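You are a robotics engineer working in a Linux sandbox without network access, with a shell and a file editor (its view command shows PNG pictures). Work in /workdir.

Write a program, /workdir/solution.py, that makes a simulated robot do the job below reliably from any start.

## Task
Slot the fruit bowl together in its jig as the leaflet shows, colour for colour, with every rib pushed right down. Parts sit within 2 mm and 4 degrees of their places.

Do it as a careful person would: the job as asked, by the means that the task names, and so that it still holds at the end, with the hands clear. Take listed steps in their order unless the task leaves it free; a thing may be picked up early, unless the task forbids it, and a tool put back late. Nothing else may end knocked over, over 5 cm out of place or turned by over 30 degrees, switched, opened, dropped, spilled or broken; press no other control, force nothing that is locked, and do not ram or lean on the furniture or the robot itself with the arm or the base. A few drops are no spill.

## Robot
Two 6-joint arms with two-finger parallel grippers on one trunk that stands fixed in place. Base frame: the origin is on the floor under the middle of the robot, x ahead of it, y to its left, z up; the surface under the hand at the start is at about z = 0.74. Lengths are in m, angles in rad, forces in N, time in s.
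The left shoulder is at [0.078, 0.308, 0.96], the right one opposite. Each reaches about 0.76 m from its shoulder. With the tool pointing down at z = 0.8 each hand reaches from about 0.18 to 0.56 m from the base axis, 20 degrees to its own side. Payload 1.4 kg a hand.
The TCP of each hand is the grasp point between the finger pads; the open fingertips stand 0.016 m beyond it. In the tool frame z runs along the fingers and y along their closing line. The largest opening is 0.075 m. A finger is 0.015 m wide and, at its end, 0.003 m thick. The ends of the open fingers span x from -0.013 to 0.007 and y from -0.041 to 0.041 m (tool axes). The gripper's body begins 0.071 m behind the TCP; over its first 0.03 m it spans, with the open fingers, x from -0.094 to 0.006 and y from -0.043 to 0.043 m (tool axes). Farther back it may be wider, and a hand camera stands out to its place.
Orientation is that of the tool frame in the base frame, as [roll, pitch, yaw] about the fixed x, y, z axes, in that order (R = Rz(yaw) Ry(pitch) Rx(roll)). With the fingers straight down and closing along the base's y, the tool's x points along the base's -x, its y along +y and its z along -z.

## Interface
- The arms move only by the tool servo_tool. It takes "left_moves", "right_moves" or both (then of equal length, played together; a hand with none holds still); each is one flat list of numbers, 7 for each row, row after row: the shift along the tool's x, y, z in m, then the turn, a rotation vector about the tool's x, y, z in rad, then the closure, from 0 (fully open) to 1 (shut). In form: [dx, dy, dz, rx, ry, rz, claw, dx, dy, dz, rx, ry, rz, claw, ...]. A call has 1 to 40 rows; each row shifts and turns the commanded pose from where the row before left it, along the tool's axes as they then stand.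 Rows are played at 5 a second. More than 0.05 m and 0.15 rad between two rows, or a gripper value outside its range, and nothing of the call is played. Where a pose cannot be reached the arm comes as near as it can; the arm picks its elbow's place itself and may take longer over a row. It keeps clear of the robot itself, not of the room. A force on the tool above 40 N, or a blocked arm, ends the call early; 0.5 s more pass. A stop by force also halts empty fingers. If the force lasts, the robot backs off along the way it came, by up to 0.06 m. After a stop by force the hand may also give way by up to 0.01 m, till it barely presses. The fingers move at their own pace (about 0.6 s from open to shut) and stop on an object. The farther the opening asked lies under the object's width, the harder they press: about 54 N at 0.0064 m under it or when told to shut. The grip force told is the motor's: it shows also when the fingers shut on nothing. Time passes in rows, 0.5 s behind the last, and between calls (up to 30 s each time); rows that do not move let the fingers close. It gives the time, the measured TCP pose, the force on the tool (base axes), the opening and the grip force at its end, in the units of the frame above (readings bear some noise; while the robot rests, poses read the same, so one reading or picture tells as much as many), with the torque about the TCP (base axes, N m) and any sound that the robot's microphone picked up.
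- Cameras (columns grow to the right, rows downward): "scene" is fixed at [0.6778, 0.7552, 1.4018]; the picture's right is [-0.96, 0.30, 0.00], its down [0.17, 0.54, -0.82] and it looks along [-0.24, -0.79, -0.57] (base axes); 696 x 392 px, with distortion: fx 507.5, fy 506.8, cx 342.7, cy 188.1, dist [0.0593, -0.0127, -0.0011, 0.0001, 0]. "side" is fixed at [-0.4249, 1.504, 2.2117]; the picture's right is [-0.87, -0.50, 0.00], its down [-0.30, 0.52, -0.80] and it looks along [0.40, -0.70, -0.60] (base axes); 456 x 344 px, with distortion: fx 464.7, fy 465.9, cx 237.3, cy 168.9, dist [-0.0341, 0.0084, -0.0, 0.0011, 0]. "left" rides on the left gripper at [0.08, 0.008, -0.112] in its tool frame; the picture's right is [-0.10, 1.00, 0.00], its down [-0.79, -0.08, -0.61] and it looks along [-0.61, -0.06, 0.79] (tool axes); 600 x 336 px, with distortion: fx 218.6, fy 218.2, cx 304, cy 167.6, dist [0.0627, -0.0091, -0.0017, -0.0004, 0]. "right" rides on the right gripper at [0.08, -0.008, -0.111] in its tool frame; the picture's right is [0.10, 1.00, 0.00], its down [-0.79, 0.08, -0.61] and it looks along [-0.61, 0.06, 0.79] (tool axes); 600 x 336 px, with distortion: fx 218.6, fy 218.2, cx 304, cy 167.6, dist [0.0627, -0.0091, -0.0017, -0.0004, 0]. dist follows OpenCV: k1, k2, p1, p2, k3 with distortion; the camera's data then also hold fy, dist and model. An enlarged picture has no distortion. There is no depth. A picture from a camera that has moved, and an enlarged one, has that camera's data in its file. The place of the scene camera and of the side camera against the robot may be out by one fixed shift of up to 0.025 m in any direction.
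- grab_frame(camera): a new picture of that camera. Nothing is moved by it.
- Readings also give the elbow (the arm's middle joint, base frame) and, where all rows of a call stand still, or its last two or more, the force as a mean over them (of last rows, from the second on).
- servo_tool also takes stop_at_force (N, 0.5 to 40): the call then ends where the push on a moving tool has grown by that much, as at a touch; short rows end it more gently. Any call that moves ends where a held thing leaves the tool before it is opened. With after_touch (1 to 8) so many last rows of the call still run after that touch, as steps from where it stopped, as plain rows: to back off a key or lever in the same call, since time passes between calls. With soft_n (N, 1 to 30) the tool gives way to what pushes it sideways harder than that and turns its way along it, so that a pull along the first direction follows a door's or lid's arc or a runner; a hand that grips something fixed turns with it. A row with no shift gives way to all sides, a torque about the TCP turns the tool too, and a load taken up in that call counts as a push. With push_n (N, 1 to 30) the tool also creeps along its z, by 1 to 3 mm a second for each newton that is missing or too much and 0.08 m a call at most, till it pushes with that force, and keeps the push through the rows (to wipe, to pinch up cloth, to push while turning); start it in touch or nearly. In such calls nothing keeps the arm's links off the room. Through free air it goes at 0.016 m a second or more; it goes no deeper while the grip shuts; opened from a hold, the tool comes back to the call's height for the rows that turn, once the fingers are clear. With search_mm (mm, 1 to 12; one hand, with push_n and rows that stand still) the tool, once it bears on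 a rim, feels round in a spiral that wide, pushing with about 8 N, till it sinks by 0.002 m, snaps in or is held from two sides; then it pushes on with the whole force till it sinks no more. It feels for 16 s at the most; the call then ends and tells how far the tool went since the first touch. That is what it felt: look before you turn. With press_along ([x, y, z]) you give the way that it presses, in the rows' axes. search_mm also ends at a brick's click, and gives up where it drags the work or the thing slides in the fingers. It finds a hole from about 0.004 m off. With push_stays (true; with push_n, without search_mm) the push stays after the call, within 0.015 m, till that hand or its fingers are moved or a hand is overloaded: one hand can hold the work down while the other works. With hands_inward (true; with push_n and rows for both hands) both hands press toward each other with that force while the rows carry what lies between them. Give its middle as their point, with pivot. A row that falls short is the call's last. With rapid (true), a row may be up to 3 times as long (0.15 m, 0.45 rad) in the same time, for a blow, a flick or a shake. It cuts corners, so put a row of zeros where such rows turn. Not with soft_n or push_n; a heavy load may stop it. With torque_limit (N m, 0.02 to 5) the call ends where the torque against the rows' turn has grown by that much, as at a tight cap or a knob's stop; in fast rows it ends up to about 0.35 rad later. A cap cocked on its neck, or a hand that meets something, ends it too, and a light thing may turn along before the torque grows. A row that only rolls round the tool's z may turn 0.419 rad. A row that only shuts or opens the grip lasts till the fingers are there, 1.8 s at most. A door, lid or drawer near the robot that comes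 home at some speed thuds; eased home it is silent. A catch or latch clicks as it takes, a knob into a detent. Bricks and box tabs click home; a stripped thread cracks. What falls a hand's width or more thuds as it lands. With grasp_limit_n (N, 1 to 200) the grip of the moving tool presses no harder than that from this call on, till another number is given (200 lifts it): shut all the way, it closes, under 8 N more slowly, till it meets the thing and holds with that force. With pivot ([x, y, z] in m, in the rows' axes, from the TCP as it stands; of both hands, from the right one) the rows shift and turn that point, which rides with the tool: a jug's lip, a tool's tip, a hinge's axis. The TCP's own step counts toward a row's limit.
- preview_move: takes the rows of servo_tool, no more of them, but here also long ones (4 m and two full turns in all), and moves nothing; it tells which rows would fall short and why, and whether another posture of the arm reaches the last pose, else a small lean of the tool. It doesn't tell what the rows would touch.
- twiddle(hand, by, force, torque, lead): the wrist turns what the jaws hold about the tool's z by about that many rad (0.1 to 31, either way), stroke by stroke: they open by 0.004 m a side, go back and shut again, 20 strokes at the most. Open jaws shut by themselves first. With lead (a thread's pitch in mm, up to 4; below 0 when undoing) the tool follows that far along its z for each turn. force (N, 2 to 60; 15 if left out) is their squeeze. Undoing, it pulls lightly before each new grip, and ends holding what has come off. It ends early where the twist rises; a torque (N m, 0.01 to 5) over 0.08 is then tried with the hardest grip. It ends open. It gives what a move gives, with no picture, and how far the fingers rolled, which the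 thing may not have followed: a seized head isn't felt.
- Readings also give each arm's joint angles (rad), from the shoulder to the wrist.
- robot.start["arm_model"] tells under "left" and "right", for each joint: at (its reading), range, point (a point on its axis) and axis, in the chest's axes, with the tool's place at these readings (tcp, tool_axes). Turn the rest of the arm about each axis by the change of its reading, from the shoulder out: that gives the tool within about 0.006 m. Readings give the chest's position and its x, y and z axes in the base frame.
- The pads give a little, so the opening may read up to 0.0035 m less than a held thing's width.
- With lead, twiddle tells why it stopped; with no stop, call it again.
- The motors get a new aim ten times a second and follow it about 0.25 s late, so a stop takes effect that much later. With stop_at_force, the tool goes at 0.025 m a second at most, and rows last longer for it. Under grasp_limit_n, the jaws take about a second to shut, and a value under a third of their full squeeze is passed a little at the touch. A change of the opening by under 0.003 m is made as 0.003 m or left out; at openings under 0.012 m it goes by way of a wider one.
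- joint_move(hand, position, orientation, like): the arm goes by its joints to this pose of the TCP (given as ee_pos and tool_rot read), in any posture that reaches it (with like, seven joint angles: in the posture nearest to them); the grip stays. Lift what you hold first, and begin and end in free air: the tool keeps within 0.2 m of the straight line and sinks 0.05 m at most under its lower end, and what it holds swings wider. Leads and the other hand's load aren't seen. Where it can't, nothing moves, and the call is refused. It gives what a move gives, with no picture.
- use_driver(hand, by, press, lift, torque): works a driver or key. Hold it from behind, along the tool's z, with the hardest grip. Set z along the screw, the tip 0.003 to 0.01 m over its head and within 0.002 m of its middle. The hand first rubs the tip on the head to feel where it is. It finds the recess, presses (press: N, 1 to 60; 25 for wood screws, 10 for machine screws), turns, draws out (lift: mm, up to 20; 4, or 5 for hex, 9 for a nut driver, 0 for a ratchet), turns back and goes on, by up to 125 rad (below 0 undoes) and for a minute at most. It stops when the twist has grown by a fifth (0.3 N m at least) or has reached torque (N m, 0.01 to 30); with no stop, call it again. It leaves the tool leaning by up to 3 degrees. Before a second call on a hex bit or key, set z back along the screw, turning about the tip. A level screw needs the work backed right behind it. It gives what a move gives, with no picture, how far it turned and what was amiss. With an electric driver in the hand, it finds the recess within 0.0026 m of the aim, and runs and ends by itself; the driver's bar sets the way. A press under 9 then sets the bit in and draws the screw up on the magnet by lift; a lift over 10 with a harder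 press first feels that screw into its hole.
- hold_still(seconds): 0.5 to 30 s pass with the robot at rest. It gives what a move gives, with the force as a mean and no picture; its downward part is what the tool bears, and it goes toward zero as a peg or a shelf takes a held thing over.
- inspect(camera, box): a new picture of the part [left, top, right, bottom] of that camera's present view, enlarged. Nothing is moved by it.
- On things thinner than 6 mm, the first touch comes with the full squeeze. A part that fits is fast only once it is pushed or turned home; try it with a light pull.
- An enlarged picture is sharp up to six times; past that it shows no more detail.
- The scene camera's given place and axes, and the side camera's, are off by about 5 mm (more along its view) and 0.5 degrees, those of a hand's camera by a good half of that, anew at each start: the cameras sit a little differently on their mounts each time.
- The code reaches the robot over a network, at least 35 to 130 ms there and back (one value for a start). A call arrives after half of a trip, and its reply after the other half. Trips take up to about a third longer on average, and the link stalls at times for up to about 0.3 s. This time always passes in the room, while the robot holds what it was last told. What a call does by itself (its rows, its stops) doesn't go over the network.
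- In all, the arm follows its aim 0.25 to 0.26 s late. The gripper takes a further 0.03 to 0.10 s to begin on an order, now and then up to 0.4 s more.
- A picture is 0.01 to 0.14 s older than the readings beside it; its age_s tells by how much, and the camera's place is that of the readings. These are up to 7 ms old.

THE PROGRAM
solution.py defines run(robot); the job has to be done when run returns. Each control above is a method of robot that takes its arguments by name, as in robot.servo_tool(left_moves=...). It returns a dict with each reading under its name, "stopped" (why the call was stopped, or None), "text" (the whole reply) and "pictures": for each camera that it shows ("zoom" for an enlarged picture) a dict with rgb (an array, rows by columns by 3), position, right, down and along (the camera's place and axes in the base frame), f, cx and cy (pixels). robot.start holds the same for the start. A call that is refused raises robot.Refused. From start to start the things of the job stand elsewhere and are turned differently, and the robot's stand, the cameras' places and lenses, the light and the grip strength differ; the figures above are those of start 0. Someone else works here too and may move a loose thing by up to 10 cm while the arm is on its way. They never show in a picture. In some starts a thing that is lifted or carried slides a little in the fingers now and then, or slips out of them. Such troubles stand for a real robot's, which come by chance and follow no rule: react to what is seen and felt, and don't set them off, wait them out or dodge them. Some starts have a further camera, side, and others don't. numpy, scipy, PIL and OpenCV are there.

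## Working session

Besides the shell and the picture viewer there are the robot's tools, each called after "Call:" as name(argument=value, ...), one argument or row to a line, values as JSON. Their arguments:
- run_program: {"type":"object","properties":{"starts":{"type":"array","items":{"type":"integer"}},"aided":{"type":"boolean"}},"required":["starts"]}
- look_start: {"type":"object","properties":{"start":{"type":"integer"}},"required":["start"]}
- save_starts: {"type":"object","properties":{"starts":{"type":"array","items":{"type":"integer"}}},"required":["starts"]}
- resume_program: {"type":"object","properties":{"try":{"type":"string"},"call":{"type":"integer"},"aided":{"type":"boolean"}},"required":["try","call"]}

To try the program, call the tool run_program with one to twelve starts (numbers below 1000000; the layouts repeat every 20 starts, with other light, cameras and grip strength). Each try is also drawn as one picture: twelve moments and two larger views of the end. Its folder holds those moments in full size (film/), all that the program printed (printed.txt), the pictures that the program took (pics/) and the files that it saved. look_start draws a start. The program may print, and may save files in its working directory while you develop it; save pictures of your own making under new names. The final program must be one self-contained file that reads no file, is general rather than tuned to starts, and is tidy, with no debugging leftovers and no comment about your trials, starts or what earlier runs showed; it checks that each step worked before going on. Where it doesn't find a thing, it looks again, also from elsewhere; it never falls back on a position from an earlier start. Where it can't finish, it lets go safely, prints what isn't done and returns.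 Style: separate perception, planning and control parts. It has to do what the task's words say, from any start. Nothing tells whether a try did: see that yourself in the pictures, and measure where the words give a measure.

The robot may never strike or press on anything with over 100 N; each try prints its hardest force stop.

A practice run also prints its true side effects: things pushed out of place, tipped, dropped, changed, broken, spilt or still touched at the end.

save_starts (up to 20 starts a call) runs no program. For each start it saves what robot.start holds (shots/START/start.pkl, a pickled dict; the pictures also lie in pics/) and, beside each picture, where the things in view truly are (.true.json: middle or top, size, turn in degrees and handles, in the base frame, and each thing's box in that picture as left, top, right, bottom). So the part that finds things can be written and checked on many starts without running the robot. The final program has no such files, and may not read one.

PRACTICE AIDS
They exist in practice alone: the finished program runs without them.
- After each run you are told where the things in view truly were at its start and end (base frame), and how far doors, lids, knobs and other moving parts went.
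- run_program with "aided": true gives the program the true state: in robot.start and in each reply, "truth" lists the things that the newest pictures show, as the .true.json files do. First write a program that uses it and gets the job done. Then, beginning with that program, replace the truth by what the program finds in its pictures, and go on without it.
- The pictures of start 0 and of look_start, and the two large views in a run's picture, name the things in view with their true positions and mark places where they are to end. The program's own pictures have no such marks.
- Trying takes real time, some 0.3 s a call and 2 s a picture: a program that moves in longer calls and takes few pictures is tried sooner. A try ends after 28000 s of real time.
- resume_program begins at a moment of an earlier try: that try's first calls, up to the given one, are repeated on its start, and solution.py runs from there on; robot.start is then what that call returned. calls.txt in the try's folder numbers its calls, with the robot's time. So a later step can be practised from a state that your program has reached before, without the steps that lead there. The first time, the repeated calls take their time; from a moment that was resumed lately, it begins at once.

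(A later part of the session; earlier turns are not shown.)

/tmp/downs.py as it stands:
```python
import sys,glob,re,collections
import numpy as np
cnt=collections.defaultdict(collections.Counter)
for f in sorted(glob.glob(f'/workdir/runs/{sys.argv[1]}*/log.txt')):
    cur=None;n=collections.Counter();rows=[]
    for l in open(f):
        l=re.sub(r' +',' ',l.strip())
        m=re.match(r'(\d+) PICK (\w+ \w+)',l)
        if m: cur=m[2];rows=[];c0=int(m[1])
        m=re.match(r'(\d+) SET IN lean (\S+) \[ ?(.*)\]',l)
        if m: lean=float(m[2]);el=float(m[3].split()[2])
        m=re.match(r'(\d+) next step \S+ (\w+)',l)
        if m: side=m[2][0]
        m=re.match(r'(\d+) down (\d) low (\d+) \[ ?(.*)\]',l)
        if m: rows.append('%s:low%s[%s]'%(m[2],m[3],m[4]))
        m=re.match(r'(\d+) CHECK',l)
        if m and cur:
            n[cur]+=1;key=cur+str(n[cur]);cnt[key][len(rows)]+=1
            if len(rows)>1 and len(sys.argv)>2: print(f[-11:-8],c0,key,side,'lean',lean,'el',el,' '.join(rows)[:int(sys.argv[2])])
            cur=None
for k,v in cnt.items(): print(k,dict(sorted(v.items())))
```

```bash
cd /workdir && cat src/g_control.py src/a_head.py devtail.py lg.sh
```

```text
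# ======================================================================================
# Control: one arm
# ======================================================================================

class Trouble(Exception):
    """A step did not work."""


class Hopeless(Exception):
    """A step did not work, and to try again would not help."""


class Arm(Hand):
    """Moves one hand to true poses, making up for the friction in its soft joints."""

    LAG = np.array([4.5, 15, 9, 7, 9, 7]) * 1e-3

    def __init__(self, robot, side):
        super().__init__(robot.start, side)
        self.robot = robot
        self.aim, self.lag = self.q, np.array([-self.LAG, self.LAG])
        self.take_aim()

    def take_aim(self):
        """Makes the commanded pose a known one: the pose that the hand has."""
        with contextlib.suppress(self.robot.Refused):
            reply = self.robot.joint_move(hand=self.side, position=list(self.reading[0]),
                                          orientation=list(self.reading[1]), like=list(self.angles))
            note("  take aim", self.side, (self.aim - self.q) * 1000)
            self.aim = self.q
            self.read(reply)
            self.update()

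    def rows(self, poses):
        return np.c_[gap(poses[:-1], poses[1:]), np.full(len(poses) - 1, 1 - self.opening / WIDEST)]

    def can_follow(self, postures):
        """Asks the robot whether the arm would get through these postures without meeting itself or the other."""
        some = postures[np.linspace(0, len(postures) - 1, min(len(postures), 36)).astype(int)]
        rows = self.rows(self.chain.forward(np.r_[[self.aim], some]))
        try:
            return "fall short" not in self.robot.preview_move(**{f"{self.side}_moves": rows.ravel().tolist()})["text"]
        except self.robot.Refused:
            return False

    def play(self, aims):
        """Commands these postures, one a row."""
        poses = [self.chain.forward(self.aim)]
        for pose in self.chain.forward(np.array(aims)):
            poses += line(poses[-1], pose, 45, 8)
        rows = self.rows(np.array(poses))
        for part in np.array_split(rows, (len(rows) + 39) // 40):
            reply = self.robot.servo_tool(**{f"{self.side}_moves": part.ravel().tolist()})
            fault = reply["stopped"] or ("out of reach" in reply["text"] and "the pose is out of reach")
            if fault:
                break
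        self.aim = aims[-1]
        for arm in (self, self.partner):
            arm.read(reply)
            arm.update()
            if fault:
                arm.aim = arm.q
                arm.take_aim()
        keep("play", self, reply)
        for arm in (self, self.partner):
            if arm.rib and arm.width <= THICKNESS / 2:
                rib, arm.rib = arm.rib, None
                rib.lost = True
                raise Trouble(f"the {rib.pattern.name} slipped out of the {arm.side} hand")
        if fault:
            raise Trouble(f"the {self.side} arm's move ended early ({fault})")

    def set_opening(self, opening):
        self.opening = min(opening, WIDEST)
        self.play([self.aim] * 2)

    def let_go(self, play):
        self.rib = None
        self.set_opening(self.width + play)

    def follow(self, postures, speed=25, free=True):
        """Goes through these postures, gently at both ends, at up to `speed` mm a row."""
        path = np.r_[[self.q], postures]
        poses = self.chain.forward(path)
        length = np.r_[0, np.cumsum(np.linalg.norm(gap(poses[:-1], poses[1:]) * (1, 1, 1, 0.2, 0.2, 0.2), axis=1))]
        pace = np.linspace(0, 1, int(1.5 * length[-1] / (speed * MM)) + 3)
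        stations = length[-1] * pace ** 2 * (3 - 2 * pace)
        path = np.transpose([np.interp(stations, length, angles) for angles in path.T])
        lead, swing = np.clip(self.aim - self.q, *self.lag), self.lag[1] - self.lag[0]
        stroke, aims = np.zeros(6), []
        for before, q in zip(path, path[1:]):
            lead = np.clip(lead + swing * (q - before) / 0.002, *self.lag)
            stroke = np.clip(stroke + (q - before) / 0.004, -1, 1)
            aims.append(q + lead)
            self.calibration.moved(before)
        self.play(aims)
        if free:
            self.learn_lag(np.where(np.abs(stroke) == 1, stroke, 0))

    def move(self, tools, speed=25, free=True):
        """Goes through these true tool poses."""
        self.follow(self.calibration.posture(np.array(tools))[0], speed, free)

    def move_straight(self, tool, speed=12, free=True):
        self.move(line(self.body.pose, tool, 5), speed, free)

    def rise(self, height):
        self.move_straight(raised(self.body.pose, height), 15, free=False)

    def learn_lag(self, sense):
        for joint in np.flatnonzero(sense):
            way = int(sense[joint] > 0)
            seen = np.clip(sense[joint] * (self.aim - self.q)[joint], 0, 2.2 * self.LAG[joint])
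            self.lag[way, joint] += 0.3 * (sense[joint] * seen - self.lag[way, joint])

    def settle(self, goal, tolerance, tries):
        """Brings the held rib, or else the tool, toward a pose close by, till it is within the tolerance."""
        attached = inv(self.hold()) if self.rib else np.eye(4)
        for _ in range(tries):
            error = gap(self.body.pose @ attached, goal)
            note("  settle", self.side, error / U6)
            if (np.abs(error) < tolerance).all():
                return
            turns = correction(self.chain.jacobian(self.q, attached)[1], error, tolerance)
            sense = np.where(np.abs(turns) > 4e-4, np.sign(turns), 0)
            play = self.calibration.play + sense * self.calibration.BACKLASH
            lead = np.clip(sense * (self.aim - self.q), np.abs(self.lag[(sense > 0).astype(int), range(6)]), 3 * self.LAG)
            aim = np.where(sense == 0, (self.q + self.lag.mean(0) + self.aim) / 2, self.q + turns + play + sense * lead)
            self.play([(aim + self.aim) / 2, aim])

    def view(self, focus=None):
        """A picture of the hand's camera, enlarged round the points `focus` if they are given."""
        if focus is None:
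            picture = self.robot.grab_frame(camera=self.side)["pictures"][self.side]
        else:
            size = np.array(self.camera["rgb"].shape[1::-1])
            seen = carry(inv(self.eye.pose), focus)
            pixels = seen[:, :2] / np.maximum(seen[:, 2:], NEAR) * self.camera["f"] + (self.camera["cx"], self.camera["cy"])
            extent = size * np.clip(((pixels.max(0) - pixels.min(0) + 16) / size).max(), 0.25, 0.9)
            low = np.clip((pixels.max(0) + pixels.min(0) - extent) / 2, 0, size - extent)
            box = np.r_[low, low + extent].round().astype(int).tolist()
            picture = self.robot.inspect(camera=self.side, box=box)["pictures"]["zoom"]
        self.q = self.chain.posture(camera_pose(picture) @ inv(self.calibration.told_mount), self.q)
        self.update()
        return View(picture, self.eye, picture["f"] / self.camera["f"])


"""Slots the fruit bowl together in its jig.

The file has five parts: geometry, the things of the job, perception, planning and control.
Poses are 4 x 4 matrices in the robot's base frame. A rib's own x runs along it, z points up
and its origin is the middle of its lower edge.
"""
import contextlib
import dataclasses
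import functools
import itertools

import cv2
import numpy as np
from scipy.optimize import linear_sum_assignment
from scipy.spatial.transform import Rotation

# ======================================================================================
# Geometry
# ======================================================================================

MM = 0.001
DEG = np.pi / 180
X, Y, Z = np.eye(3)


def turn(rotvec):
    return cv2.Rodrigues(np.asarray(rotvec, float))[0]


def rotvec(R):
    return Rotation.from_matrix(R).as_rotvec()


def frame(p=(0, 0, 0), R=None):
    T = np.eye(4)
    T[:3, 3] = p
    if R is not None:
        T[:3, :3] = R
    return T


def shift(x=0.0, y=0.0, z=0.0):
    return frame((x, y, z))


def raised(pose, height):
    return shift(z=height) @ pose


def spin(axis, angle):
    return frame(R=turn(axis * angle))


inv = np.linalg.inv
FLIP = spin(Z, np.pi)


def carry(T, points):
    return np.asarray(points) @ np.swapaxes(T[..., :3, :3], -1, -2) + (T[:3, 3] if T.ndim == 2 else T[:, None, :3, 3])


def nudge(step):
    """The pose change made of a shift (first three numbers) and a rotation vector."""
    return frame(step[:3], turn(step[3:]))


def gap(A, B):
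    """The step, in the axes of A, that leads from pose A to pose B."""
    D = inv(A) @ B
    return np.concatenate([D[..., :3, 3], rotvec(D[..., :3, :3])], axis=-1)


def line(A, B, mm=20, degrees=5):
    """Poses on the straight way from A to B, B included, no farther apart than this."""
    step = gap(A, B)
    count = int(max(np.linalg.norm(step[:3]) / (mm * MM), np.linalg.norm(step[3:]) / (degrees * DEG))) + 1
    return [A @ nudge(step * (k + 1) / count) for k in range(count)]


def grid(xs, ys, zs):
    """All points with these coordinates (mm)."""
    return np.stack(np.meshgrid(xs, ys, zs, indexing="ij"), -1).reshape(-1, 3) * MM


def sigma(mm, degrees):
    return np.r_[np.broadcast_to(mm, 3) * MM, np.broadcast_to(degrees, 3) * DEG]


class Solid:
    """A flat outline in x and z (counter-clockwise), drawn out along y, with points sampled on its edges."""

    def __init__(self, outline, thickness, colour=np.zeros((2, 3)), place=np.eye(4), spacing=2.5 * MM):
        n = len(outline)
        this, after = np.arange(n), (np.arange(n) + 1) % n
        front = np.c_[outline[:, 0], np.full(n, -thickness / 2), outline[:, 1]]
        self.corners = carry(place, np.r_[front, front + thickness * Y])
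        run = front[after] - front
        rim = np.cross(Y, run / np.linalg.norm(run, axis=1)[:, None])
        self.normals = np.r_[rim, [-Y, Y]] @ place[:3, :3].T
        self.faces = list(np.c_[this, after, after + n, this + n]) + [this, this + n]
        self.anchor = np.array([face[0] for face in self.faces])
        self.levels = (self.normals * self.corners[self.anchor]).sum(1, keepdims=True)
        self.colour = np.asarray(colour, float)
        edges = [(i + side * n, after[i] + side * n, i, n + side) for i in this for side in (0, 1)]
        edges += [(after[i], after[i] + n, i, after[i]) for i in this if rim[i] @ rim[after[i]] < 0.9]
        rows, parts = [], []
        for edge in edges:
            count = int(np.linalg.norm(self.corners[edge[1]] - self.corners[edge[0]]) / spacing + 0.4)
            rows += [edge] * count
            parts += [(k + 0.5) / count for k in range(count)]
        rows = np.array(rows)
        start, end = self.corners[rows[:, 0]], self.corners[rows[:, 1]]
        self.points = start + (end - start) * np.array(parts)[:, None]
        self.tangents = (end - start) / np.linalg.norm(end - start, axis=1)[:, None]
        self.beside = rows[:, 2:]

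    def distance(self, points):
        """How near these points come to the solid, which must be convex (below 0: inside)."""
        return (self.normals @ points.T - self.levels).max(0).min(initial=1.0)


class Body:
    """Something rigid with a pose. In pictures, bodies that are not `modelled` only hide others."""

    def __init__(self, solids=(), pose=np.eye(4), modelled=True):
        self.solids, self.pose, self.modelled = list(solids), pose.copy(), modelled

    def points(self, pose=None):
        return carry(self.pose if pose is None else pose, np.concatenate([solid.points for solid in self.solids]))



# ---- development only ----
import pickle as _pk, time as _time, traceback as _tb, json as _js
np.set_printoptions(precision=1,suppress=True,linewidth=220,floatmode='fixed')
U6=sigma(1,1)
_LOG=[];_N=dict(call=0,pics=0,t0=_time.time(),wait=0.0)
RESUME=None
def note(*a):
    with open('log.txt','a') as f: print('%4d'%_N['call'],*[np.round(x,2).tolist() if isinstance(x,np.ndarray) and x.size and np.abs(x).max()<1.01 and len(x)<6 else x for x in a],file=f)
def _overlay(view,m,sc):
    im=np.clip(view.rgb,0,255).astype(np.uint8)[:,:,::-1].copy()
    for p,s in zip(np.round(m.pixels).astype(int),sc): im[p[1],p[0]]=(0,255,0) if s>0.4 else (255,0,255)
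    return im
def _state(job):
    A=job.hands
    return dict(call=_N['call'],eyes={m.side:m.eye.pose for m in A},q={m.side:m.q for m in A},aim={m.side:m.aim for m in A},play={m.side:m.calibration.play for m in A},
            state={m.side:m.calibration.state.copy() for m in A},cov={m.side:m.calibration.covariance.astype(np.float32) for m in A},lag={m.side:m.lag.copy() for m in A},
            opening={m.side:m.opening for m in A},held={m.side:job.ribs.index(m.rib) if m.rib else None for m in A},
            ribs=[(r.pattern.name,r.pose) for r in job.ribs],lost=[r.lost for r in job.ribs],width={m.side:m.width for m in A},jig=job.jig.pose if job.jig else None,racks={k:r.pose for k,r in job.racks.items()},seated={job.ribs.index(r):s for r,s in job.seats.items()})
def keep(tag,*a):
    if tag=='play':
        arm,r=a;_LOG.append(dict(tag=tag,call=_N['call'],side=arm.side,q=arm.q,aim=arm.aim,angles=arm.angles,F=r[arm.side+'_ft_force'],tq=r[arm.side+'_wrist_torque'],w=arm.width,opening=arm.opening,t=r['t']))
    if tag in('before','after','mark'): _LOG.append(dict(_state(a[0]),tag=tag))
    if tag=='stills':
        _pk.dump((_state(a[0]),a[0].ribs.index(a[2]),[dict(rgb=np.clip(v.rgb.round(),0,255).astype(np.uint8),valid=np.packbits(v.valid),eye=v.eye.pose,focal=v.focal,centre=v.centre,zoom=v.zoom) for v in a[1]],_N.get('truth')),open('stills%04d.pkl'%_N['call'],'wb'))
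    if tag=='after':
        fit=a[2];ims=[_overlay(m.view,m,s) for m,s in zip(fit.marks,fit.scores)]
        ims=[cv2.copyMakeBorder(i,0,max(j.shape[0] for j in ims)-i.shape[0],0,0,0) for i in ims]
        if ims: cv2.imwrite('look%04d.jpg'%_N['call'],np.hstack(ims),[cv2.IMWRITE_JPEG_QUALITY,85])
class _Robot:
    def __init__(s,r): s._r=r;s.start=r.start;s.Refused=r.Refused
    def __getattr__(s,n):
        def f(**k):
            t=_time.time()
            try: r=getattr(s._r,n)(**k)
            except s.Refused as e: note('REFUSED',n,str(e)[:150]);raise
            _N['wait']+=_time.time()-t;_N['call']+=1;_N['pics']+=n in('grab_frame','inspect')
            if r.get('truth'): _N['truth']=r['truth']
            if n=='preview_move' and 'fall short' in r['text']: note('PREVIEW',r['text'][:300])
            if r.get('stopped'): note('STOPPED',r['stopped'])
            if n=='servo_tool':
                extra=[l for l in r['text'].split('\n') if not l.startswith(('t:','left_','right_','chest','left joints allow','right joints allow'))]
                if extra: note('TEXT',extra)
            return r
        return f
def _restore(robot,folder,call):
    start,log=_pk.load(open(folder+'/log.pkl','rb'))
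    start=dict(start,pictures={})
    for c in ('left','right','scene'):
        p=_js.load(open(f'{folder}/pics/000_{c}.json')) if 'pictures0' not in start else start['pictures0'][c]
        start['pictures'][c]=dict(p,rgb=np.zeros((336,600,3),np.uint8))
    class F:
        Refused=robot.Refused
        def joint_move(s,**k): return start
    f=F();f.start=start;job=Job(f);job.robot=robot;robot.start=start
    e=[e for e in log if e['tag']!='play' and e['call']<=call][-1]
    PN={p.name:p for p in PATTERNS}
    S=job.scene;R=e['racks'] if isinstance(e['racks'],dict) else dict(zip(KINDS,e['racks']))
    S.jig=Body(jig_solids(),e['jig']);S.racks={k:Body(rack_solids(6 if k=='long' else 7),p) for k,p in R.items()};S.ribs=[Rib(PN[n],p) for n,p in e['ribs']]
    S.seats={S.ribs[k]:s for k,s in e.get('seated',{}).items()}
    for r,l in zip(S.ribs,e.get('lost',[])): r.lost=l
    for m in job.arms:
        s=m.side;m.width=e['width'][s];m.robot=robot;c=m.calibration
        m.q=c.q=e['q'][s];m.aim=e['aim'][s];c.play=e['play'][s];c.state=e['state'][s].copy();m.opening=e['opening'][s]
        c.covariance=e['cov'][s].astype(float) if 'cov' in e else c.covariance*0.01
        if 'lag' in e: m.lag=e['lag'][s].copy()
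        if e['held'][s] is not None: m.rib=S.ribs[e['held'][s]];m.grip=inv(e['eyes'][s])@m.rib.pose
        for p in log:
            if p['tag']=='play' and p['side']==s and e['call']<p['call']<=call: m.q,m.aim,m.opening,m.width=p['q'],p['aim'],p['opening'],p['w'];m.update()
        m.update()
    _N['call']=call
    return job
_run=run
def run(robot):
    r=_Robot(robot)
    try:
        if RESUME: experiment(_restore(r,*RESUME))
        else: _run(r)
    except Exception: note(_tb.format_exc());print(_tb.format_exc()[-400:])
    note('real time',round(_time.time()-_N['t0']),'robot',round(_N['wait']),'pics',_N['pics'])
    st={k:v for k,v in r.start.items() if k!='pictures'};st['pictures0']={c:{k:v for k,v in p.items() if k!='rgb'} for c,p in r.start['pictures'].items()}
    _pk.dump((st,_LOG),open('log.pkl','wb'))
#!/bin/bash
# lg.sh run from to [extra-hide-regex]
awk -v a=${2:-0} -v b=${3:-99999} '($1+0>=a && $1+0<=b)' runs/$1/log.txt | grep -v "joints allow" | grep -v -E "^ *[0-9]+ +(${4:-eye|grip|settle|align|way|hunt|orient|rack|jig|presence|next step|handover|pick cost})" | sed 's/  */ /g' | cut -c1-${5:-150}
```

```bash
cd /workdir && cat src/b_kit.py src/e_scene.py
```

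```text
# ======================================================================================
# The things of the job (lengths in this part are in mm unless multiplied by MM)
# ======================================================================================

TABLE_HEIGHT, TABLE_EDGE = 0.741, 0.2
WORK_MIDDLE = (0.52, 0.0)
PLATE = 8
THICKNESS, SLOT, CHAMFER, PITCH = 6, 6.55, 1.55, 34
COMB_PLACES, COMB_HEIGHT, COMB_FLOOR = (-51, 51), 20, 8.2
RACK_PITCH, RACK_SLOT = 32, 8.4

# The leaflet, step by step: which ribs, and how far from the bowl's middle they stand.
LEAFLET = [("long", "walnut", 17), ("long", "padauk", 51), ("long", "maple", 85),
           ("short", "walnut", 0), ("short", "padauk", 34), ("short", "oak", 68), ("short", "maple", 102)]

# The look of upright and of level faces.
TABLE_COLOUR, GRIPPER_COLOUR = (195, 195, 200), (42, 42, 45)
COLOURS = {"walnut": [(55, 40, 32), (85, 65, 58)], "padauk": [(135, 52, 40), (160, 72, 60)],
           "oak": [(140, 105, 58), (180, 145, 95)], "maple": [(160, 153, 143), (205, 202, 195)],
           "plate": [(88, 96, 110), (132, 142, 160)], "comb": [(98, 106, 120), (195, 200, 215)]}


def slotted(height, start, end, slots, inward):
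    """An edge that follows height(x) from start to end, with chamfered slots given as (x, floor)."""
    points = []
    for middle, floor in list(slots) + [(end + SLOT / 2 + CHAMFER, None)]:
        stop = middle - SLOT / 2 - CHAMFER
        points += [(x, height(x)) for x in np.linspace(start, stop, 2 + int((stop - start) / 5))]
        if floor is not None:
            left, right = middle - SLOT / 2, middle + SLOT / 2
            points += [(left, height(left) + inward * CHAMFER), (left, floor),
                       (right, floor), (right, height(right) + inward * CHAMFER)]
            start = right + CHAMFER
    return points


def outline(lower, upper, half_length, end_height):
    """Joins a lower and an upper edge; the upper corners are chamfered."""
    corner = end_height - CHAMFER
    return np.array(lower + [(half_length, corner)] + upper[::-1] + [(-half_length, corner)]) * MM


def rectangle(left, right, low, high):
    return np.array([(left, low), (right, low), (right, high), (left, high)]) * MM


class Pattern:
    """One kind of rib: an upright slice of the bowl, `offset` from its middle."""

    def __init__(self, kind, wood, offset):
        self.name, self.kind, self.wood, self.offset = f"{kind} {wood} rib", kind, wood, offset
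        self.along, self.across = (140, 124) if kind == "long" else (124, 140)
        self.half_length = end = self.along * (1 - (offset / self.across) ** 3) ** (1 / 3)
        self.crossings = PITCH * (np.arange(-3, 4) if kind == "long" else np.arange(-2.5, 3))
        laps = [(x, (self.top(x) + self.bottom(x)) / 2) for x in self.crossings]
        above, below = (laps, [(x, COMB_FLOOR) for x in COMB_PLACES]) if kind == "long" else ([], laps)
        edge = outline(slotted(self.bottom, -end, end, below, 1),
                       slotted(self.top, CHAMFER - end, end - CHAMFER, above, -1), end, self.top(end))
        self.solid = Solid(edge, THICKNESS * MM, COLOURS[wood])
        lower = [(x, self.bottom(x)) for x in end * np.array([-1, -0.9, -0.75, -0.55, 0.55, 0.75, 0.9, 1])]
        self.hull = Solid(np.array(lower + [(end, self.top(end)), (-end, self.top(end))]) * MM, THICKNESS * MM)

    def radius(self, x):
        return ((abs(x) / self.along) ** 3 + (self.offset / self.across) ** 3) ** (1 / 3)

    def top(self, x):
        return 30 + 42 * self.radius(x) ** 2.2

    def bottom(self, x):
        return 50.4 * (max(0, self.radius(x) - 0.75) / 0.25) ** 2.14

    def seats(self):
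        """Where ribs of this kind belong, in the jig's frame."""
        offsets = sorted({-self.offset * MM, self.offset * MM})
        return [shift(x=d) @ spin(Z, -90 * DEG) if self.kind == "long" else shift(y=d) for d in offsets]

    def entry_heights(self):
        """How high over its seat (m) the rib can first touch, and where it has to be in line both ways."""
        if self.kind == "long":
            return COMB_HEIGHT * MM, (COMB_HEIGHT - COMB_FLOOR) * MM
        height = max(self.top(x) - self.bottom(x) for x in self.crossings)
        return height * MM, height / 2 * MM

    def blunt_height(self):
        """How high over its seat (m) a tooth without a lead-in meets the rib below; None if it has no such tooth."""
        slot = self.crossings[-1]
        tooth = slot + SLOT / 2
        if self.kind == "short" and self.bottom(tooth + CHAMFER) - self.bottom(tooth) > CHAMFER / 2:
            return ((self.top(slot) + self.bottom(slot)) / 2 - self.bottom(tooth + CHAMFER)) * MM
        return None

    def is_engaged(self, height, pitch):
        """Whether the rib, so high over its seat (m) and so cocked, is surely in all its slots."""
        gate = self.entry_heights()[1]
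        if self.kind == "long":
            return height + COMB_PLACES[-1] * MM * abs(pitch) < gate - 3 * MM
        return height + self.crossings[-1] * MM * abs(pitch) < min(0.65 * gate, (self.blunt_height() or gate) - 4 * MM)


KINDS = ("long", "short")
PATTERNS = [Pattern(*step) for step in LEAFLET]


class Rib(Body):
    def __init__(self, pattern, pose):
        super().__init__([pattern.solid], pose)
        self.pattern, self.lost = pattern, False
        self.unlike = dict.fromkeys(COLOURS, 0.0)

    def middle(self):
        return carry(self.pose, Z * 25 * MM)


def jig_solids():
    """The plate, whose top is the frame's z = 0, and the two combs, which run along x."""
    slots = [(x, COMB_FLOOR) for x in PITCH * np.arange(-2.5, 3)]
    comb = outline([(-104, 0), (104, 0)], slotted(lambda x: COMB_HEIGHT, CHAMFER - 104, 104 - CHAMFER, slots, -1),
                   104, COMB_HEIGHT)
    return [Solid(rectangle(-115, 115, -PLATE, 0), 260 * MM, COLOURS["plate"])] + [
        Solid(comb, THICKNESS * MM, COLOURS["comb"], shift(y=y * MM)) for y in COMB_PLACES]


def rack_slots(count):
    return [shift(y=(k - (count - 1) / 2) * RACK_PITCH * MM) for k in range(count)]


def rack_solids(count):
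    """A base, whose top is the frame's z = 0, and blocks with a slot along x between each two."""
    middles = [slot[1, 3] / MM for slot in rack_slots(count)]
    end = middles[-1] + RACK_SLOT / 2 + 18
    walls = [-end] + [y + side * RACK_SLOT / 2 for y in middles for side in (-1, 1)] + [end]
    return [Solid(rectangle(-50, 50, -PLATE, 0), 2 * end * MM, COLOURS["plate"])] + [
        Solid(rectangle(-36, 36, 0, 11.8), (b - a) * MM, COLOURS["plate"], shift(y=(a + b) / 2 * MM))
        for a, b in zip(walls[::2], walls[1::2])]


WIDEST = 75
FINGERTIP = 16


class Gripper:
    """Convex pieces that enclose the gripper in the tool frame, with the fingers this far apart."""

    FINGER = [([(-15, 7), (6.5, 7), (6.5, 16), (-6, 16)], 4.5), ([(-27, -5), (6.5, -5), (6.5, 7), (-15, 7)], 6.5),
              ([(-42, -20), (6.5, -20), (6.5, -5), (-27, -5)], 12), ([(-57, -35), (6.5, -35), (6.5, -20), (-42, -20)], 18),
              ([(-94, -62), (6.5, -62), (6.5, -35), (-57, -35), (-94, -47)], 23)]
    HOUSING = [(rectangle(-94, 6, -90, -62), 86), (rectangle(-76, -12, -205, -90), 64),
               (rectangle(-12, 80, -130, -114), 24), (rectangle(74, 102, -136, -108), 40)]

    def __init__(self, opening):
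        self.fingers = [Solid(np.array(shape) * MM, thick * MM, place=shift(y=side * (opening + thick) / 2 * MM),
                              spacing=6 * MM) for shape, thick in self.FINGER for side in (-1, 1)]
        self.housing = [Solid(shape, width * MM, spacing=6 * MM) for shape, width in self.HOUSING]
        self.solids = self.fingers + self.housing


gripper = functools.cache(Gripper)


def fingertip(tool):
    return (tool @ shift(z=FINGERTIP * MM))[..., :3, 3]


def by_faces(hold):
    """Whether a tool at this pose in a rib's frame shuts on the rib's faces, and not on its edges."""
    return np.abs(hold[..., 1, 1]) > 0.7



class Hand:
    """Where one gripper, its camera and the rib in it are thought to be."""

    def __init__(self, start, side):
        self.side, self.outward = side, 1 if side == "left" else -1
        self.chain = Chain(start, side)
        self.read(start)
        self.camera = start["pictures"][side]
        self.calibration = Calibration(self.chain, inv(self.chain.forward(self.q)) @ camera_pose(self.camera), self.q)
        self.eye, self.body = Body(), Body(modelled=False)
        self.opening = WIDEST
        self.partner = self.rib = self.grip = None
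        self.update()

    def read(self, reply):
        self.reading = reply[f"{self.side}_ee_pos"], reply[f"{self.side}_tool_rot"]
        self.angles = reply[f"{self.side}_joint angles"]
        self.width = round(reply[f"{self.side}_width"] / MM + 0.7)
        tool = frame(self.reading[0], Rotation.from_euler("xyz", self.reading[1]).as_matrix())
        self.q = self.chain.posture(tool, np.array(self.angles)[self.chain.used])

    def update(self):
        """Puts the camera, the gripper and its load where the joints now say."""
        self.calibration.moved(self.q)
        self.eye.pose = self.calibration.eye()
        self.follow_eye()
        if self.rib:
            self.rib.pose = self.eye.pose @ self.grip

    def follow_eye(self):
        self.body.pose = self.eye.pose @ inv(self.calibration.mount())
        self.body.solids = gripper(self.opening or self.width).solids

    def hold(self):
        """The tool's pose in the frame of the rib that it holds."""
        return inv(self.calibration.mount() @ self.grip)

    def pinch(self):
        """The same, but at the fingertips."""
        return self.hold() @ shift(z=FINGERTIP * MM)

    def mind_grip(self):
        """Takes the held rib's present pose as the way that it is held, save that pads on its faces keep it square."""
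        pinch = inv(self.rib.pose) @ self.body.pose @ shift(z=FINGERTIP * MM)
        if by_faces(pinch):
            pinch[:3, :3] = turn(np.cross(pinch[:3, 1], Y * np.sign(pinch[1, 1]))) @ pinch[:3, :3]
        self.grip = inv(pinch @ shift(z=-FINGERTIP * MM) @ self.calibration.mount())


# ======================================================================================
# Perception: keeping track of the scene
# ======================================================================================

# The doubt about a held rib, in the tool's axes, and about one that was set in.
SLIDING, STEADY, BY_EDGES = sigma((3, 1, 3), (0.5, 3, 0.5)), sigma((0.3, 1, 0.3), (0.5, 0.2, 0.5)), sigma(3, 3)
SEATED = sigma((0.6, 0.6, 2.5), (1.2, 1, 0.3))
# The parts of a step, in the tool's axes, by which a rib can slide between the fingers.
IN_PLANE = np.array([1, 0, 1, 0, 1, 0])


def face_on(rib, views):
    """Those of the views that show the rib's face and not just its edge."""
    eyes = [carry(inv(rib.pose), view.eye.pose[:3, 3]) for view in views]
    return [view for view, eye in zip(views, eyes) if abs(eye[1]) > 0.3 * np.linalg.norm(eye)]


def facing(seat, rib):
    """The seat, turned the way round that the rib stands."""
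    return seat if seat[:3, 0] @ rib.pose[:3, 0] > 0 else seat @ FLIP


def offset(rib, seat):
    return gap(facing(seat, rib), rib.pose)


def stands_in(rib, seat):
    """Whether the rib stands in the row of slots of this seat, however high or cocked."""
    error = np.abs(offset(rib, seat))
    return error[2] - 0.085 * error[4] < rib.pattern.entry_heights()[0] and (error < sigma((60, 5, 99), (12, 15, 3))).all()


def is_in_slots(rib, seat):
    return (np.abs(offset(rib, seat)) < sigma((3, 3, 0.9 * rib.pattern.entry_heights()[1] / MM), (10, 10, 2))).all()


def is_home(rib, seat):
    error = np.abs(offset(rib, seat))
    return (error < sigma(1.5, (3.6, 1, 1))).all() and error[2] + error[4] * 0.1 < 1.7 * MM


class Scene:
    """What is known of the jig, the racks and the ribs. The jig's place anchors all the rest."""

    # A screen, in the jig's frame, that keeps the hands off the leaflet standing behind the jig.
    SCREEN = np.concatenate([grid(134 + z / 2, range(-300, 231, 10), z) for z in range(0, 260, 10)])

    def __init__(self, hands):
        self.hands = hands
        self.jig, self.racks, self.ribs, self.seats = None, {}, [], {}

    def things(self, but=None):
        return [self.jig, *self.racks.values()] + [rib for rib in self.ribs if rib is not but and not rib.lost]

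    def bodies(self):
        return self.things() + [hand.body for hand in self.hands]

    def obstacles(self, but=None):
        """Points on all things but this rib."""
        points = [body.points() for body in self.things(but)] + [carry(self.jig.pose, self.SCREEN)]
        for body in (self.jig, *self.racks.values()):
            x, y, _ = body.solids[0].corners.max(0) / MM
            points.append(carry(body.pose, grid(np.arange(-x, x, 3), np.arange(-y, y, 3), 0)))
        return np.concatenate(points)

    def vacancies(self):
        """The (pattern, seat) pairs that are still to be filled, in the leaflet's order."""
        places = [(pattern, self.jig.pose @ seat) for pattern in PATTERNS for seat in pattern.seats()]
        return [(pattern, seat) for pattern, seat in places
                if not any(np.allclose(seat[:3, 3], taken[:3, 3]) for taken in self.seats.values())]

    def lose(self, ribs):
        for rib in ribs:
            rib.lost = True
            self.seats.pop(rib, None)

    def row_of(self, rib):
        """The seat, right or wrong, in whose slots the rib stands; None if there is none."""
        seats = [self.jig.pose @ seat for pattern in PATTERNS if pattern.kind == rib.pattern.kind for seat in pattern.seats()]
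        return next((facing(seat, rib) for seat in seats if stands_in(rib, seat)), None)

    def orient(self, hand, view):
        """Finds a hand's camera against the things known, even if it is some degrees off; says if that worked."""
        told, known = hand.eye.pose, self.things(hand.rib)
        motions = told @ steps(0, 0, 0, range(-10, 11), range(-10, 11), range(-6, 7, 2)) @ inv(told)
        found = []
        for hand.eye.pose in best_apart(inv(motions) @ told, search(view, self.bodies(), known, motions, 3), 4, 1, 2.5):
            fit = Fit([view], known + [hand.body], [Belief(hand.eye, sigma(20, 4))], (8, 6, 4, 3), hand.follow_eye)
            found.append((fit.support(*known), hand.eye.pose, fit.covariance_of(hand.eye)))
        support, pose, covariance = max(found, key=lambda entry: entry[0])
        note("orient", hand.side, np.array([entry[0] for entry in found]), gap(told, pose) / U6)
        if support > 0.62:
            hand.calibration.learn(pose, covariance)
        hand.update()
        return support > 0.62

    def regrip(self, hand, views):
        """Finds a rib that has slid in the fingers; says if that worked."""
        rib, pinch = hand.rib, hand.pinch()
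        start = rib.pose @ pinch
        for reach, turns in ((range(-24, 25, 3), range(-30, 31, 2)), (range(-48, 49, 4), range(-70, 71, 2))):
            poses = start @ steps(reach, 0, reach, 0, turns, 0) @ inv(pinch)
            support = hunt(views, self.bodies(), rib, poses, sigma(3, 2), margin=0.08)
            if support > 0.45:
                break
        note(" slid", gap(hand.eye.pose @ hand.grip, rib.pose) / U6)
        if by_faces(pinch):
            rib.pose = start @ nudge(gap(start, rib.pose @ pinch) * IN_PLANE) @ inv(pinch)
        if support > 0.3:
            hand.mind_grip()
        return support > 0.3

    def fit(self, hands, views, loose, loaded):
        beliefs = [Belief(body, spread) for body, spread in loose]
        for hand in hands:
            doubt = np.maximum(2 * hand.calibration.doubt(), sigma(1.5, 0.4))
            beliefs.append(Belief(hand.eye, sigma(5, 1.2) if loaded and hand.rib else doubt))
            if hand.rib:
                spread = BY_EDGES if not by_faces(hand.hold()) else SLIDING if face_on(hand.rib, views) else STEADY
                beliefs.append(Belief(hand.rib, spread, hand.eye, hand.pinch()))
        return Fit(views, self.bodies(), beliefs, (10, 6, 4, 3), lambda: [hand.follow_eye() for hand in hands])

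    def fix(self, hands, views, loose=(), loaded=False):
        """Fixes these hands' cameras, a held rib and the loose (body, doubt) pairs in their views.

        Gives the fit, or None if the pictures don't show what is expected. A `loaded` hand is
        bent by what it presses on, so nothing is learnt of its joints.
        """
        keep("before", self)
        holder = next((hand for hand in hands if hand.rib), None)
        rib = holder and holder.rib
        fit = self.fit(hands, views, loose, loaded)
        astray = [(hand, view) for hand, view in zip(hands, views) if fit.belies(self.things(rib), hand.eye, 0.4)]
        slid = rib and (fit.belies([rib], None, 0.4) or any(fit.belies([rib], view.eye, 0.55) for view in face_on(rib, views)))
        if astray or slid:
            found = all(self.orient(hand, view) for hand, view in astray) and (not rib or self.regrip(holder, views))
            for hand in hands:
                hand.update()
            if not found:
                return None
            fit = self.fit(hands, views, loose, loaded)
        keep("after", self, views, fit)
        for hand in hands:
            note(" eye", hand.side, gap(hand.calibration.eye(), hand.eye.pose) / U6, "sup %.2f" % fit.support(*self.things(rib), eye=hand.eye))
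            if hand.rib:
                note(" grip", gap(hand.eye.pose @ hand.grip, rib.pose) / U6, "sup", np.array([fit.support(rib, eye=a.eye) for a in hands]), "doubt", fit.doubt(rib) / U6)
                hand.mind_grip()
            if not (loaded and hand.rib):
                hand.calibration.learn(hand.eye.pose, fit.covariance_of(hand.eye))
                hand.update()
        return fit

    def add_rack(self, view, middle):
        """Looks for a rack not yet found, with its ribs, near this point of the table."""
        found = [find_rack(view, middle, kind, self.bodies()) + (kind,) for kind in KINDS]
        support, rack, ribs, kind = max(found, key=lambda entry: entry[0])
        if support > 0.55 and kind not in self.racks:
            self.racks[kind] = rack
            self.ribs += ribs
            self.name_woods([view])

    def name_woods(self, views):
        """Deals the woods out anew among the loose ribs, by all that was seen of them; says if any rib changed."""
        for view in views:
            judge_woods(view, self.bodies())
        before = [rib.pattern for rib in self.ribs]
        for kind in self.racks:
            ribs = [rib for rib in self.ribs if rib.pattern.kind == kind and rib not in self.seats]
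            patterns = [rib.pattern for rib in ribs]
            costs = [rib.unlike[pattern.wood] + (pattern is not rib.pattern) for rib in ribs for pattern in patterns]
            for rib, k in zip(ribs, linear_sum_assignment(np.reshape(costs, (len(ribs), len(ribs))))[1]):
                rib.pattern, rib.solids = patterns[k], [patterns[k].solid]
        note("woods", *(r.pattern.wood[0] + "%.0f" % (min(v for w, v in r.unlike.items() if w != r.pattern.wood and w in ("walnut", "padauk", "oak", "maple")) - r.unlike[r.pattern.wood]) for r in sorted(self.ribs, key=lambda r: -r.pose[1, 3]) if r not in self.seats))
        return before != [rib.pattern for rib in self.ribs]

    def strays(self, views):
        """Checks the ribs that were set in; gives for each that isn't home how well its pose is borne out."""
        for rib, seat in self.seats.items():
            rib.pose = seat
        fit = self.fix(self.hands, views, [(rib, SEATED) for rib in self.seats])
        if fit is None:
            return None
        strays = {}
        for rib, seat in self.seats.items():
            support = fit.support(rib)
            if support < 0.5:
                lifts = steps(0, 0, range(0, 46, 3), 0, np.arange(-9, 10, 1.5), 0)
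                support = hunt(views, self.bodies(), rib, seat @ lifts, SEATED, margin=0.12)
            if support < 0.3 or not is_home(rib, seat):
                strays[rib] = support
                note("STRAY", rib.pattern.name, offset(rib, seat) / U6, "%.2f" % support)
        note("CHECK", list(self.seats)[-1].pattern.name, offset(list(self.seats)[-1], list(self.seats.values())[-1]) / U6, "sup", np.array([fit.support(rib) for rib in self.seats]).round(2) * 100, "z", np.array([offset(*e)[2] for e in self.seats.items()]) / MM)
        return strays
```

```bash
cd /workdir && python3 /tmp/downs.py 026 400; for s in 180 181 182 183 184 185 186 187 188 189 191 193; do echo "== $s"; grep -E "TROUBLE|DROP" runs/026_start$s/log.txt | sed 's/  */ /g' | cut -c1-110 | uniq -f1 -c | head -24; done
```

```text
180 674 short walnut1 r lean 0.0 el 161.2 0:low0[0.9 0.8 19.0 -0.1 -3.1 0.7] 1:low0[0.2 -0.2 0.9 0.1 -0.5 -0.0]
180 879 short maple1 r lean 0.0 el 149.3 0:low11[0.6 0.1 18.3 0.6 0.2 -0.0] 1:low11[0.5 0.1 19.3 0.7 0.4 -0.2] 2:low11[0.7 0.1 18.7 0.6 -0.6 -0.1] 3:low11[0.6 0.1 18.2 0.5 -0.0 -0.2] 4:low11[0.9 0.1 18.5 0.7 -0.4 -0.1] 0:low11[0.8 -0.2 20.6 0.5 1.1 -0.1] 1:low11[0.8 -0.1 21.3 0.6 1.4 0.0] 2:low11[0.7 0.0 21.2 1.0 1.5 -0.0] 3:low11[0.7 0.0 21.0 1.0 1.5 0.1] 4:low11[0.8 0.1 21.1 1.0 1.4 0.1] 0:low6[-0.5 -0.1 13.0 -0.2 2.6 0.3] 1:low6[-0.8 
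182 786 short maple1 r lean 0.0 el 149.1 0:low1[-0.5 -0.3 16.7 -0.6 -0.4 0.2] 1:low2[1.4 -0.6 0.7 -0.1 -0.4 0.3]
183 765 short maple1 r lean 0.0 el 121.6 0:low5[0.3 0.2 16.7 0.4 0.4 0.0] 1:low6[-0.5 0.4 14.3 0.7 4.4 0.3] 2:low5[-0.2 0.1 0.6 0.3 -0.6 0.1]
185 322 long maple2 r lean 8.0 el 91.9 0:low5[-1.2 0.7 11.7 5.4 -0.1 -0.1] 1:low5[0.3 1.1 2.7 3.2 -0.7 -0.0]
long walnut1 {1: 12}
long walnut2 {1: 12}
long padauk1 {1: 11}
long padauk2 {1: 11}
long maple1 {1: 10}
long maple2 {1: 9, 2: 1}
short walnut1 {1: 8, 2: 1}
short padauk1 {1: 10}
short padauk2 {1: 10}
short oak1 {1: 10}
short oak2 {1: 10}
short maple1 {0: 1, 1: 6, 2: 1, 3: 1, 12: 1}
short maple2 {1: 10}
long maple3 {1: 1}
== 180
      1  49 INJECT DROP long walnut rib [529.6 16.5 806.6]
      1  53 TROUBLE the long walnut rib slipped out of the left hand
      1  215 INJECT DROP long padauk rib [550.2 243.5 848.4]
      1  219 TROUBLE the long padauk rib slipped out of the left hand
      1  266 TROUBLE the left hand missed the long padauk rib
      1  309 TROUBLE no hold on the long padauk rib led to its seat
      1  489 INJECT DROP long maple rib [542.9 219.0 850.0]
      1  493 TROUBLE the long maple rib slipped out of the left hand
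      1  573 INJECT DROP long maple rib [538.4 183.7 851.6]
      1  577 TROUBLE the long maple rib slipped out of the left hand
      2  940 TROUBLE the short maple rib does not go into its slots
      1  972 TROUBLE the short maple rib slid in the right hand
== 181
      1  247 INJECT DROP long padauk rib [518.2 13.3 836.0]
      1  251 TROUBLE the long padauk rib slipped out of the left hand
      1  303 TROUBLE the long padauk rib slid in the right hand
      1  541 TROUBLE the long maple rib is not right down
      1  834 INJECT DROP short maple rib [ 560.4 -252.3 848.1]
      1  838 TROUBLE the short maple rib slipped out of the right hand
      1  879 TROUBLE the short maple rib slid in the right hand
== 182
      1  156 TROUBLE the long padauk rib slid in the left hand
      1  426 INJECT DROP short walnut rib [ 530.4 -196.5 857.1]
      1  430 TROUBLE the short walnut rib slipped out of the right hand
      5  453 TROUBLE the short walnut rib can't be taken hold of
      1  759 INJECT DROP short maple rib [ 521.3 -224.5 852.9]
      1  763 TROUBLE the short maple rib slipped out of the right hand
      1  851 TROUBLE the short walnut rib can't be taken hold of
      1  911 INJECT DROP short maple rib [465.2 -13.0 849.4]
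      1  915 TROUBLE the short maple rib slipped out of the left hand
     15  988 TROUBLE the short walnut rib can't be taken hold of
== 183
      1  112 INJECT DROP long walnut rib [531.5 148.5 850.7]
      1  116 TROUBLE the long walnut rib slipped out of the left hand
      1  337 INJECT DROP long maple rib [433.9 -25.8 827.1]
      1  341 TROUBLE the long maple rib slipped out of the left hand
      1  443 INJECT DROP long maple rib [555.2 -37.1 831.6]
      1  447 TROUBLE the long maple rib slipped out of the right hand
      1  845 INJECT DROP short maple rib [ 481.7 -347.2 828.5]
      1  849 TROUBLE the short maple rib slipped out of the right hand
== 184
      1  551 INJECT DROP short oak rib [ 447.0 -389.7 822.8]
      1  555 TROUBLE the short oak rib slipped out of the right hand
== 185
      1  676 INJECT DROP short maple rib [ 509.9 -338.9 853.4]
      1  680 TROUBLE the short maple rib slipped out of the right hand
== 186
      1  49 INJECT DROP long walnut rib [500.6 -66.4 837.9]
      1  53 TROUBLE the long walnut rib slipped out of the left hand
      1  107 TROUBLE the long walnut rib slid in the right hand
      1  245 INJECT DROP long padauk rib [552.4 186.1 833.3]
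      1  249 TROUBLE the long padauk rib slipped out of the left hand
      1  465 TROUBLE the short walnut rib slipped out of the right hand
      2  539 TROUBLE the short padauk rib slipped out of the right hand
== 187
      1  118 INJECT DROP long walnut rib [537.6 83.4 847.5]
      1  122 TROUBLE the long walnut rib slipped out of the left hand
      1  170 TROUBLE the left hand missed the long walnut rib
      1  221 TROUBLE the long walnut rib slid in the left hand
      1  253 TROUBLE the long walnut rib has left its seat
      2  342 TROUBLE the left hand missed the long walnut rib
      1  517 TROUBLE the long walnut rib is not where it was
      1  550 TROUBLE the long walnut rib can't be taken hold of
      1  599 INJECT DROP long padauk rib [481.0 -52.6 812.7]
      1  603 TROUBLE the long padauk rib slipped out of the left hand
      1  706 TROUBLE the left hand has no free way
      1  729 TROUBLE the right hand has no free way
      1  750 TROUBLE the left hand has no free way
      1  763 TROUBLE the right hand missed the long walnut rib
      1  797 TROUBLE the long walnut rib can't be taken hold of
      1  869 INJECT DROP long padauk rib [478.9 -53.0 843.6]
      1  873 TROUBLE the long padauk rib slipped out of the right hand
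      1  926 TROUBLE no hold on the long padauk rib led to its seat
      1 1062 TROUBLE the left hand has no free way
      1 1077 TROUBLE the right hand missed the long walnut rib
== 188
      1  51 INJECT DROP long walnut rib [496.4 71.5 837.5]
      1  55 TROUBLE the long walnut rib slipped out of the left hand
      1  237 INJECT DROP long padauk rib [543.9 259.1 849.1]
      1  241 TROUBLE the long padauk rib slipped out of the left hand
      3  288 TROUBLE the left hand missed the long padauk rib
     11  470 TROUBLE the left hand has no free way
== 189
      1  320 INJECT DROP long maple rib [436.4 -21.4 849.6]
      1  324 TROUBLE the long maple rib slipped out of the left hand
      1  621 INJECT DROP short oak rib [ 481.8 -377.7 837.6]
      1  625 TROUBLE the short oak rib slipped out of the right hand
== 191
      1  395 INJECT DROP short walnut rib [ 509.3 -367.6 851.3]
      1  399 TROUBLE the short walnut rib slipped out of the right hand
      1  582 INJECT DROP short oak rib [ 495.1 -486.8 840.0]
      1  586 TROUBLE the short oak rib slipped out of the right hand
      1  758 INJECT DROP short maple rib [ 520.6 -246.7 852.2]
      1  762 TROUBLE the short maple rib slipped out of the right hand
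      1  811 TROUBLE the right hand missed the short maple rib
== 193
      1  210 TROUBLE the long padauk rib slipped out of the right hand
      1  432 INJECT DROP long maple rib [431.3 -88.6 811.1]
      1  436 TROUBLE the long maple rib slipped out of the left hand
      1  603 INJECT DROP short walnut rib [ 520.6 -229.2 855.6]
      1  607 TROUBLE the short walnut rib slipped out of the right hand
      1  875 INJECT DROP short maple rib [ 482.5 -412.0 818.3]
      1  879 TROUBLE the short maple rib slipped out of the right hand
```

```bash
cd /workdir && ./lg.sh 026_start180 850 1060 "eye|grip|settle|way|hunt|orient|rack|jig|presence|handover|pick cost|woods|take aim" 170
```

```text
 854 grasp right [ 0.3 -0.4 0.2 -0.5 0.1 0.2] width 6 6
 855 next step 8.9 right [-34.2 0.0 25.3]
 855 SET IN lean 0.0 [ 70.2 104.7 89.1 84.9 190.1 69.2]
 864 align [-0.9 -3.1 -5.9 -0.4 0.2 -0.1]
 868 align [-0.4 0.1 0.6 0.5 -0.0 -0.1]
 871 align [ 0.3 -0.6 0.3 0.0 0.0 -0.1]
 874 down 0 low 9 [-0.2 0.1 10.0 0.2 -0.1 0.2]
 879 CHECK short oak rib [-0.1 0.5 0.5 0.7 0.0 0.1] sup [78.0 69.0 76.0 78.0 75.0 78.0 65.0 85.0 87.0 81.0 69.0] z [0.3 0.2 0.4 0.3 0.3 0.3 0.3 0.4 0.4 0.4 0.5]
 879 PICK short maple rib right [ 0.0 0.0 40.9] [0.26, 0.0, -0.97] 20 0 tool [0.26, -0.03, -0.97]
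 892 grasp right [-0.5 -0.4 -0.9 -0.2 -0.1 0.1] width 6 6
 893 next step 4.6 right [ 0.2 0.0 41.9]
 893 SET IN lean 0.0 [ 35.2 82.1 123.3 81.1 171.1 37.0]
 899 slid [ 2.0 -0.3 1.4 0.8 -0.4 0.4]
 902 slid [-0.1 1.0 1.1 3.4 -0.5 -0.3]
 902 align [-0.9 0.2 3.9 -0.1 -0.9 -0.0]
 907 slid [-0.6 0.1 -2.5 -0.2 1.4 0.0]
 907 align [-1.5 0.2 -4.0 -0.3 0.7 -0.1]
 910 slid [ 0.2 -0.1 0.1 -0.2 -0.1 0.0]
 910 align [-0.7 -0.1 -2.0 -0.4 0.4 0.0]
 913 slid [ 1.1 -0.2 5.3 0.1 -3.8 -0.2]
 913 align [ 0.6 0.2 6.4 0.1 -4.0 0.1]
 920 slid [ 0.1 -0.0 -0.2 0.2 0.5 -0.2]
 920 align [ 0.6 0.4 1.6 0.2 -0.1 0.1]
 924 slid [-0.3 0.2 0.0 0.3 0.4 -0.1]
 924 down 0 low 11 [ 0.6 0.1 18.3 0.6 0.2 -0.0]
 928 slid [-0.7 0.1 1.1 0.3 0.8 -0.0]
 928 down 1 low 11 [ 0.5 0.1 19.3 0.7 0.4 -0.2]
 932 slid [0.1 0.3 0.1 0.4 0.0 0.0]
 932 down 2 low 11 [ 0.7 0.1 18.7 0.6 -0.6 -0.1]
 936 slid [-0.5 0.1 -0.4 0.3 0.5 -0.0]
 936 down 3 low 11 [ 0.6 0.1 18.2 0.5 -0.0 -0.2]
 940 slid [-0.0 0.2 0.7 0.4 0.0 -0.0]
 940 down 4 low 11 [ 0.9 0.1 18.5 0.7 -0.4 -0.1]
 940 TROUBLE the short maple rib does not go into its slots
 942 next step 10.1 right [ 0.7 -0.3 33.8]
 942 SET IN lean 0.0 [ 33.7 87.8 115.8 86.9 168.9 36.6]
 946 slid [ 0.3 0.2 0.6 0.5 -0.7 -0.1]
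 950 slid [-0.6 0.1 1.0 0.5 1.5 -0.1]
 950 down 0 low 11 [ 0.8 -0.2 20.6 0.5 1.1 -0.1]
 954 slid [-1.0 0.3 1.5 0.8 2.0 -0.0]
 954 down 1 low 11 [ 0.8 -0.1 21.3 0.6 1.4 0.0]
 958 slid [-1.4 0.5 0.7 1.1 2.2 -0.1]
 958 down 2 low 11 [ 0.7 0.0 21.2 1.0 1.5 -0.0]
 962 slid [-1.5 0.5 -0.1 1.1 2.3 -0.0]
 962 down 3 low 11 [ 0.7 0.0 21.0 1.0 1.5 0.1]
 966 slid [-1.5 0.5 0.1 1.2 2.1 0.0]
 966 down 4 low 11 [ 0.8 0.1 21.1 1.0 1.4 0.1]
 966 TROUBLE the short maple rib does not go into its slots
 968 next step 9.8 right [ 1.1 -0.1 30.2]
 968 SET IN lean 0.0 [ 36.4 74.2 143.7 58.9 176.2 37.6]
 972 slid [-1.5 0.5 -9.0 0.1 2.5 0.3]
 972 TROUBLE the short maple rib slid in the right hand
 974 next step 6.1 right [ 0.9 -0.6 39.3]
 974 SET IN lean 0.0 [ 37.1 69.3 149.3 54.1 178.2 37.5]
 978 slid [ 0.1 0.0 -0.1 0.0 0.0 0.3]
 982 slid [-2.0 -0.3 -0.3 -0.5 2.5 0.0]
 982 down 0 low 6 [-0.5 -0.1 13.0 -0.2 2.6 0.3]
 986 down 1 low 6 [-0.8 -0.1 2.0 0.2 0.4 -0.1]
 991 CHECK short maple rib [-0.2 0.2 -0.3 0.7 -0.1 0.1] sup [70.0 70.0 81.0 79.0 87.0 87.0 71.0 82.0 80.0 84.0 80.0 73.0] z [ 0.4 0.2 0.4 -0.1 0.2 -0.3 -0.2 -0.2 -0.2 -0.
 991 PICK short maple rib right [-85.0 0.0 42.6] [0.77, 0.0, -0.64] 20 0 tool [0.76, -0.09, -0.64]
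1004 grasp right [ 1.8 -0.5 -0.7 0.1 0.4 0.0] width 6 6
1005 next step inf right [-86.7 -0.0 41.6]
1005 HAND OVER left [34.0 -0.0 41.7] [-80.0 0.0 105.0 -11.8 -11.8 89.4]
1023 grasp left [-0.0 0.5 -0.2 0.1 0.1 -0.1] width 6 6
1027 next step 5.6 left [34.0 -0.0 41.9]
1027 SET IN lean 0.0 [ 50.0 97.5 96.4 96.4 169.1 35.6]
1037 align [ 0.7 -0.3 -3.8 -0.2 -0.7 -0.1]
1040 align [-0.9 -0.1 2.8 -0.1 0.3 0.1]
1044 down 0 low 0 [ 0.6 -0.1 0.3 -0.0 -0.5 -0.1]
1049 CHECK short maple rib [ 0.2 0.2 -0.0 0.6 -0.0 -0.0] sup [73.0 73.0 81.0 81.0 85.0 84.0 67.0 82.0 83.0 85.0 79.0 89.0 80.0] z [ 0.2 0.1 0.2 -0.1 0.2 -0.1 -0.1 -0.1 -0
1056 CHECK short maple rib [ 0.2 -0.2 0.2 0.1 -0.0 0.1] sup [75.0 75.0 82.0 86.0 91.0 87.0 67.0 86.0 79.0 84.0 77.0 90.0 92.0] z [0.3 0.3 0.2 0.2 0.2 0.2 0.2 0.3 0.2 0.3 
1060 real time 2303 robot 1737 pics 343
```

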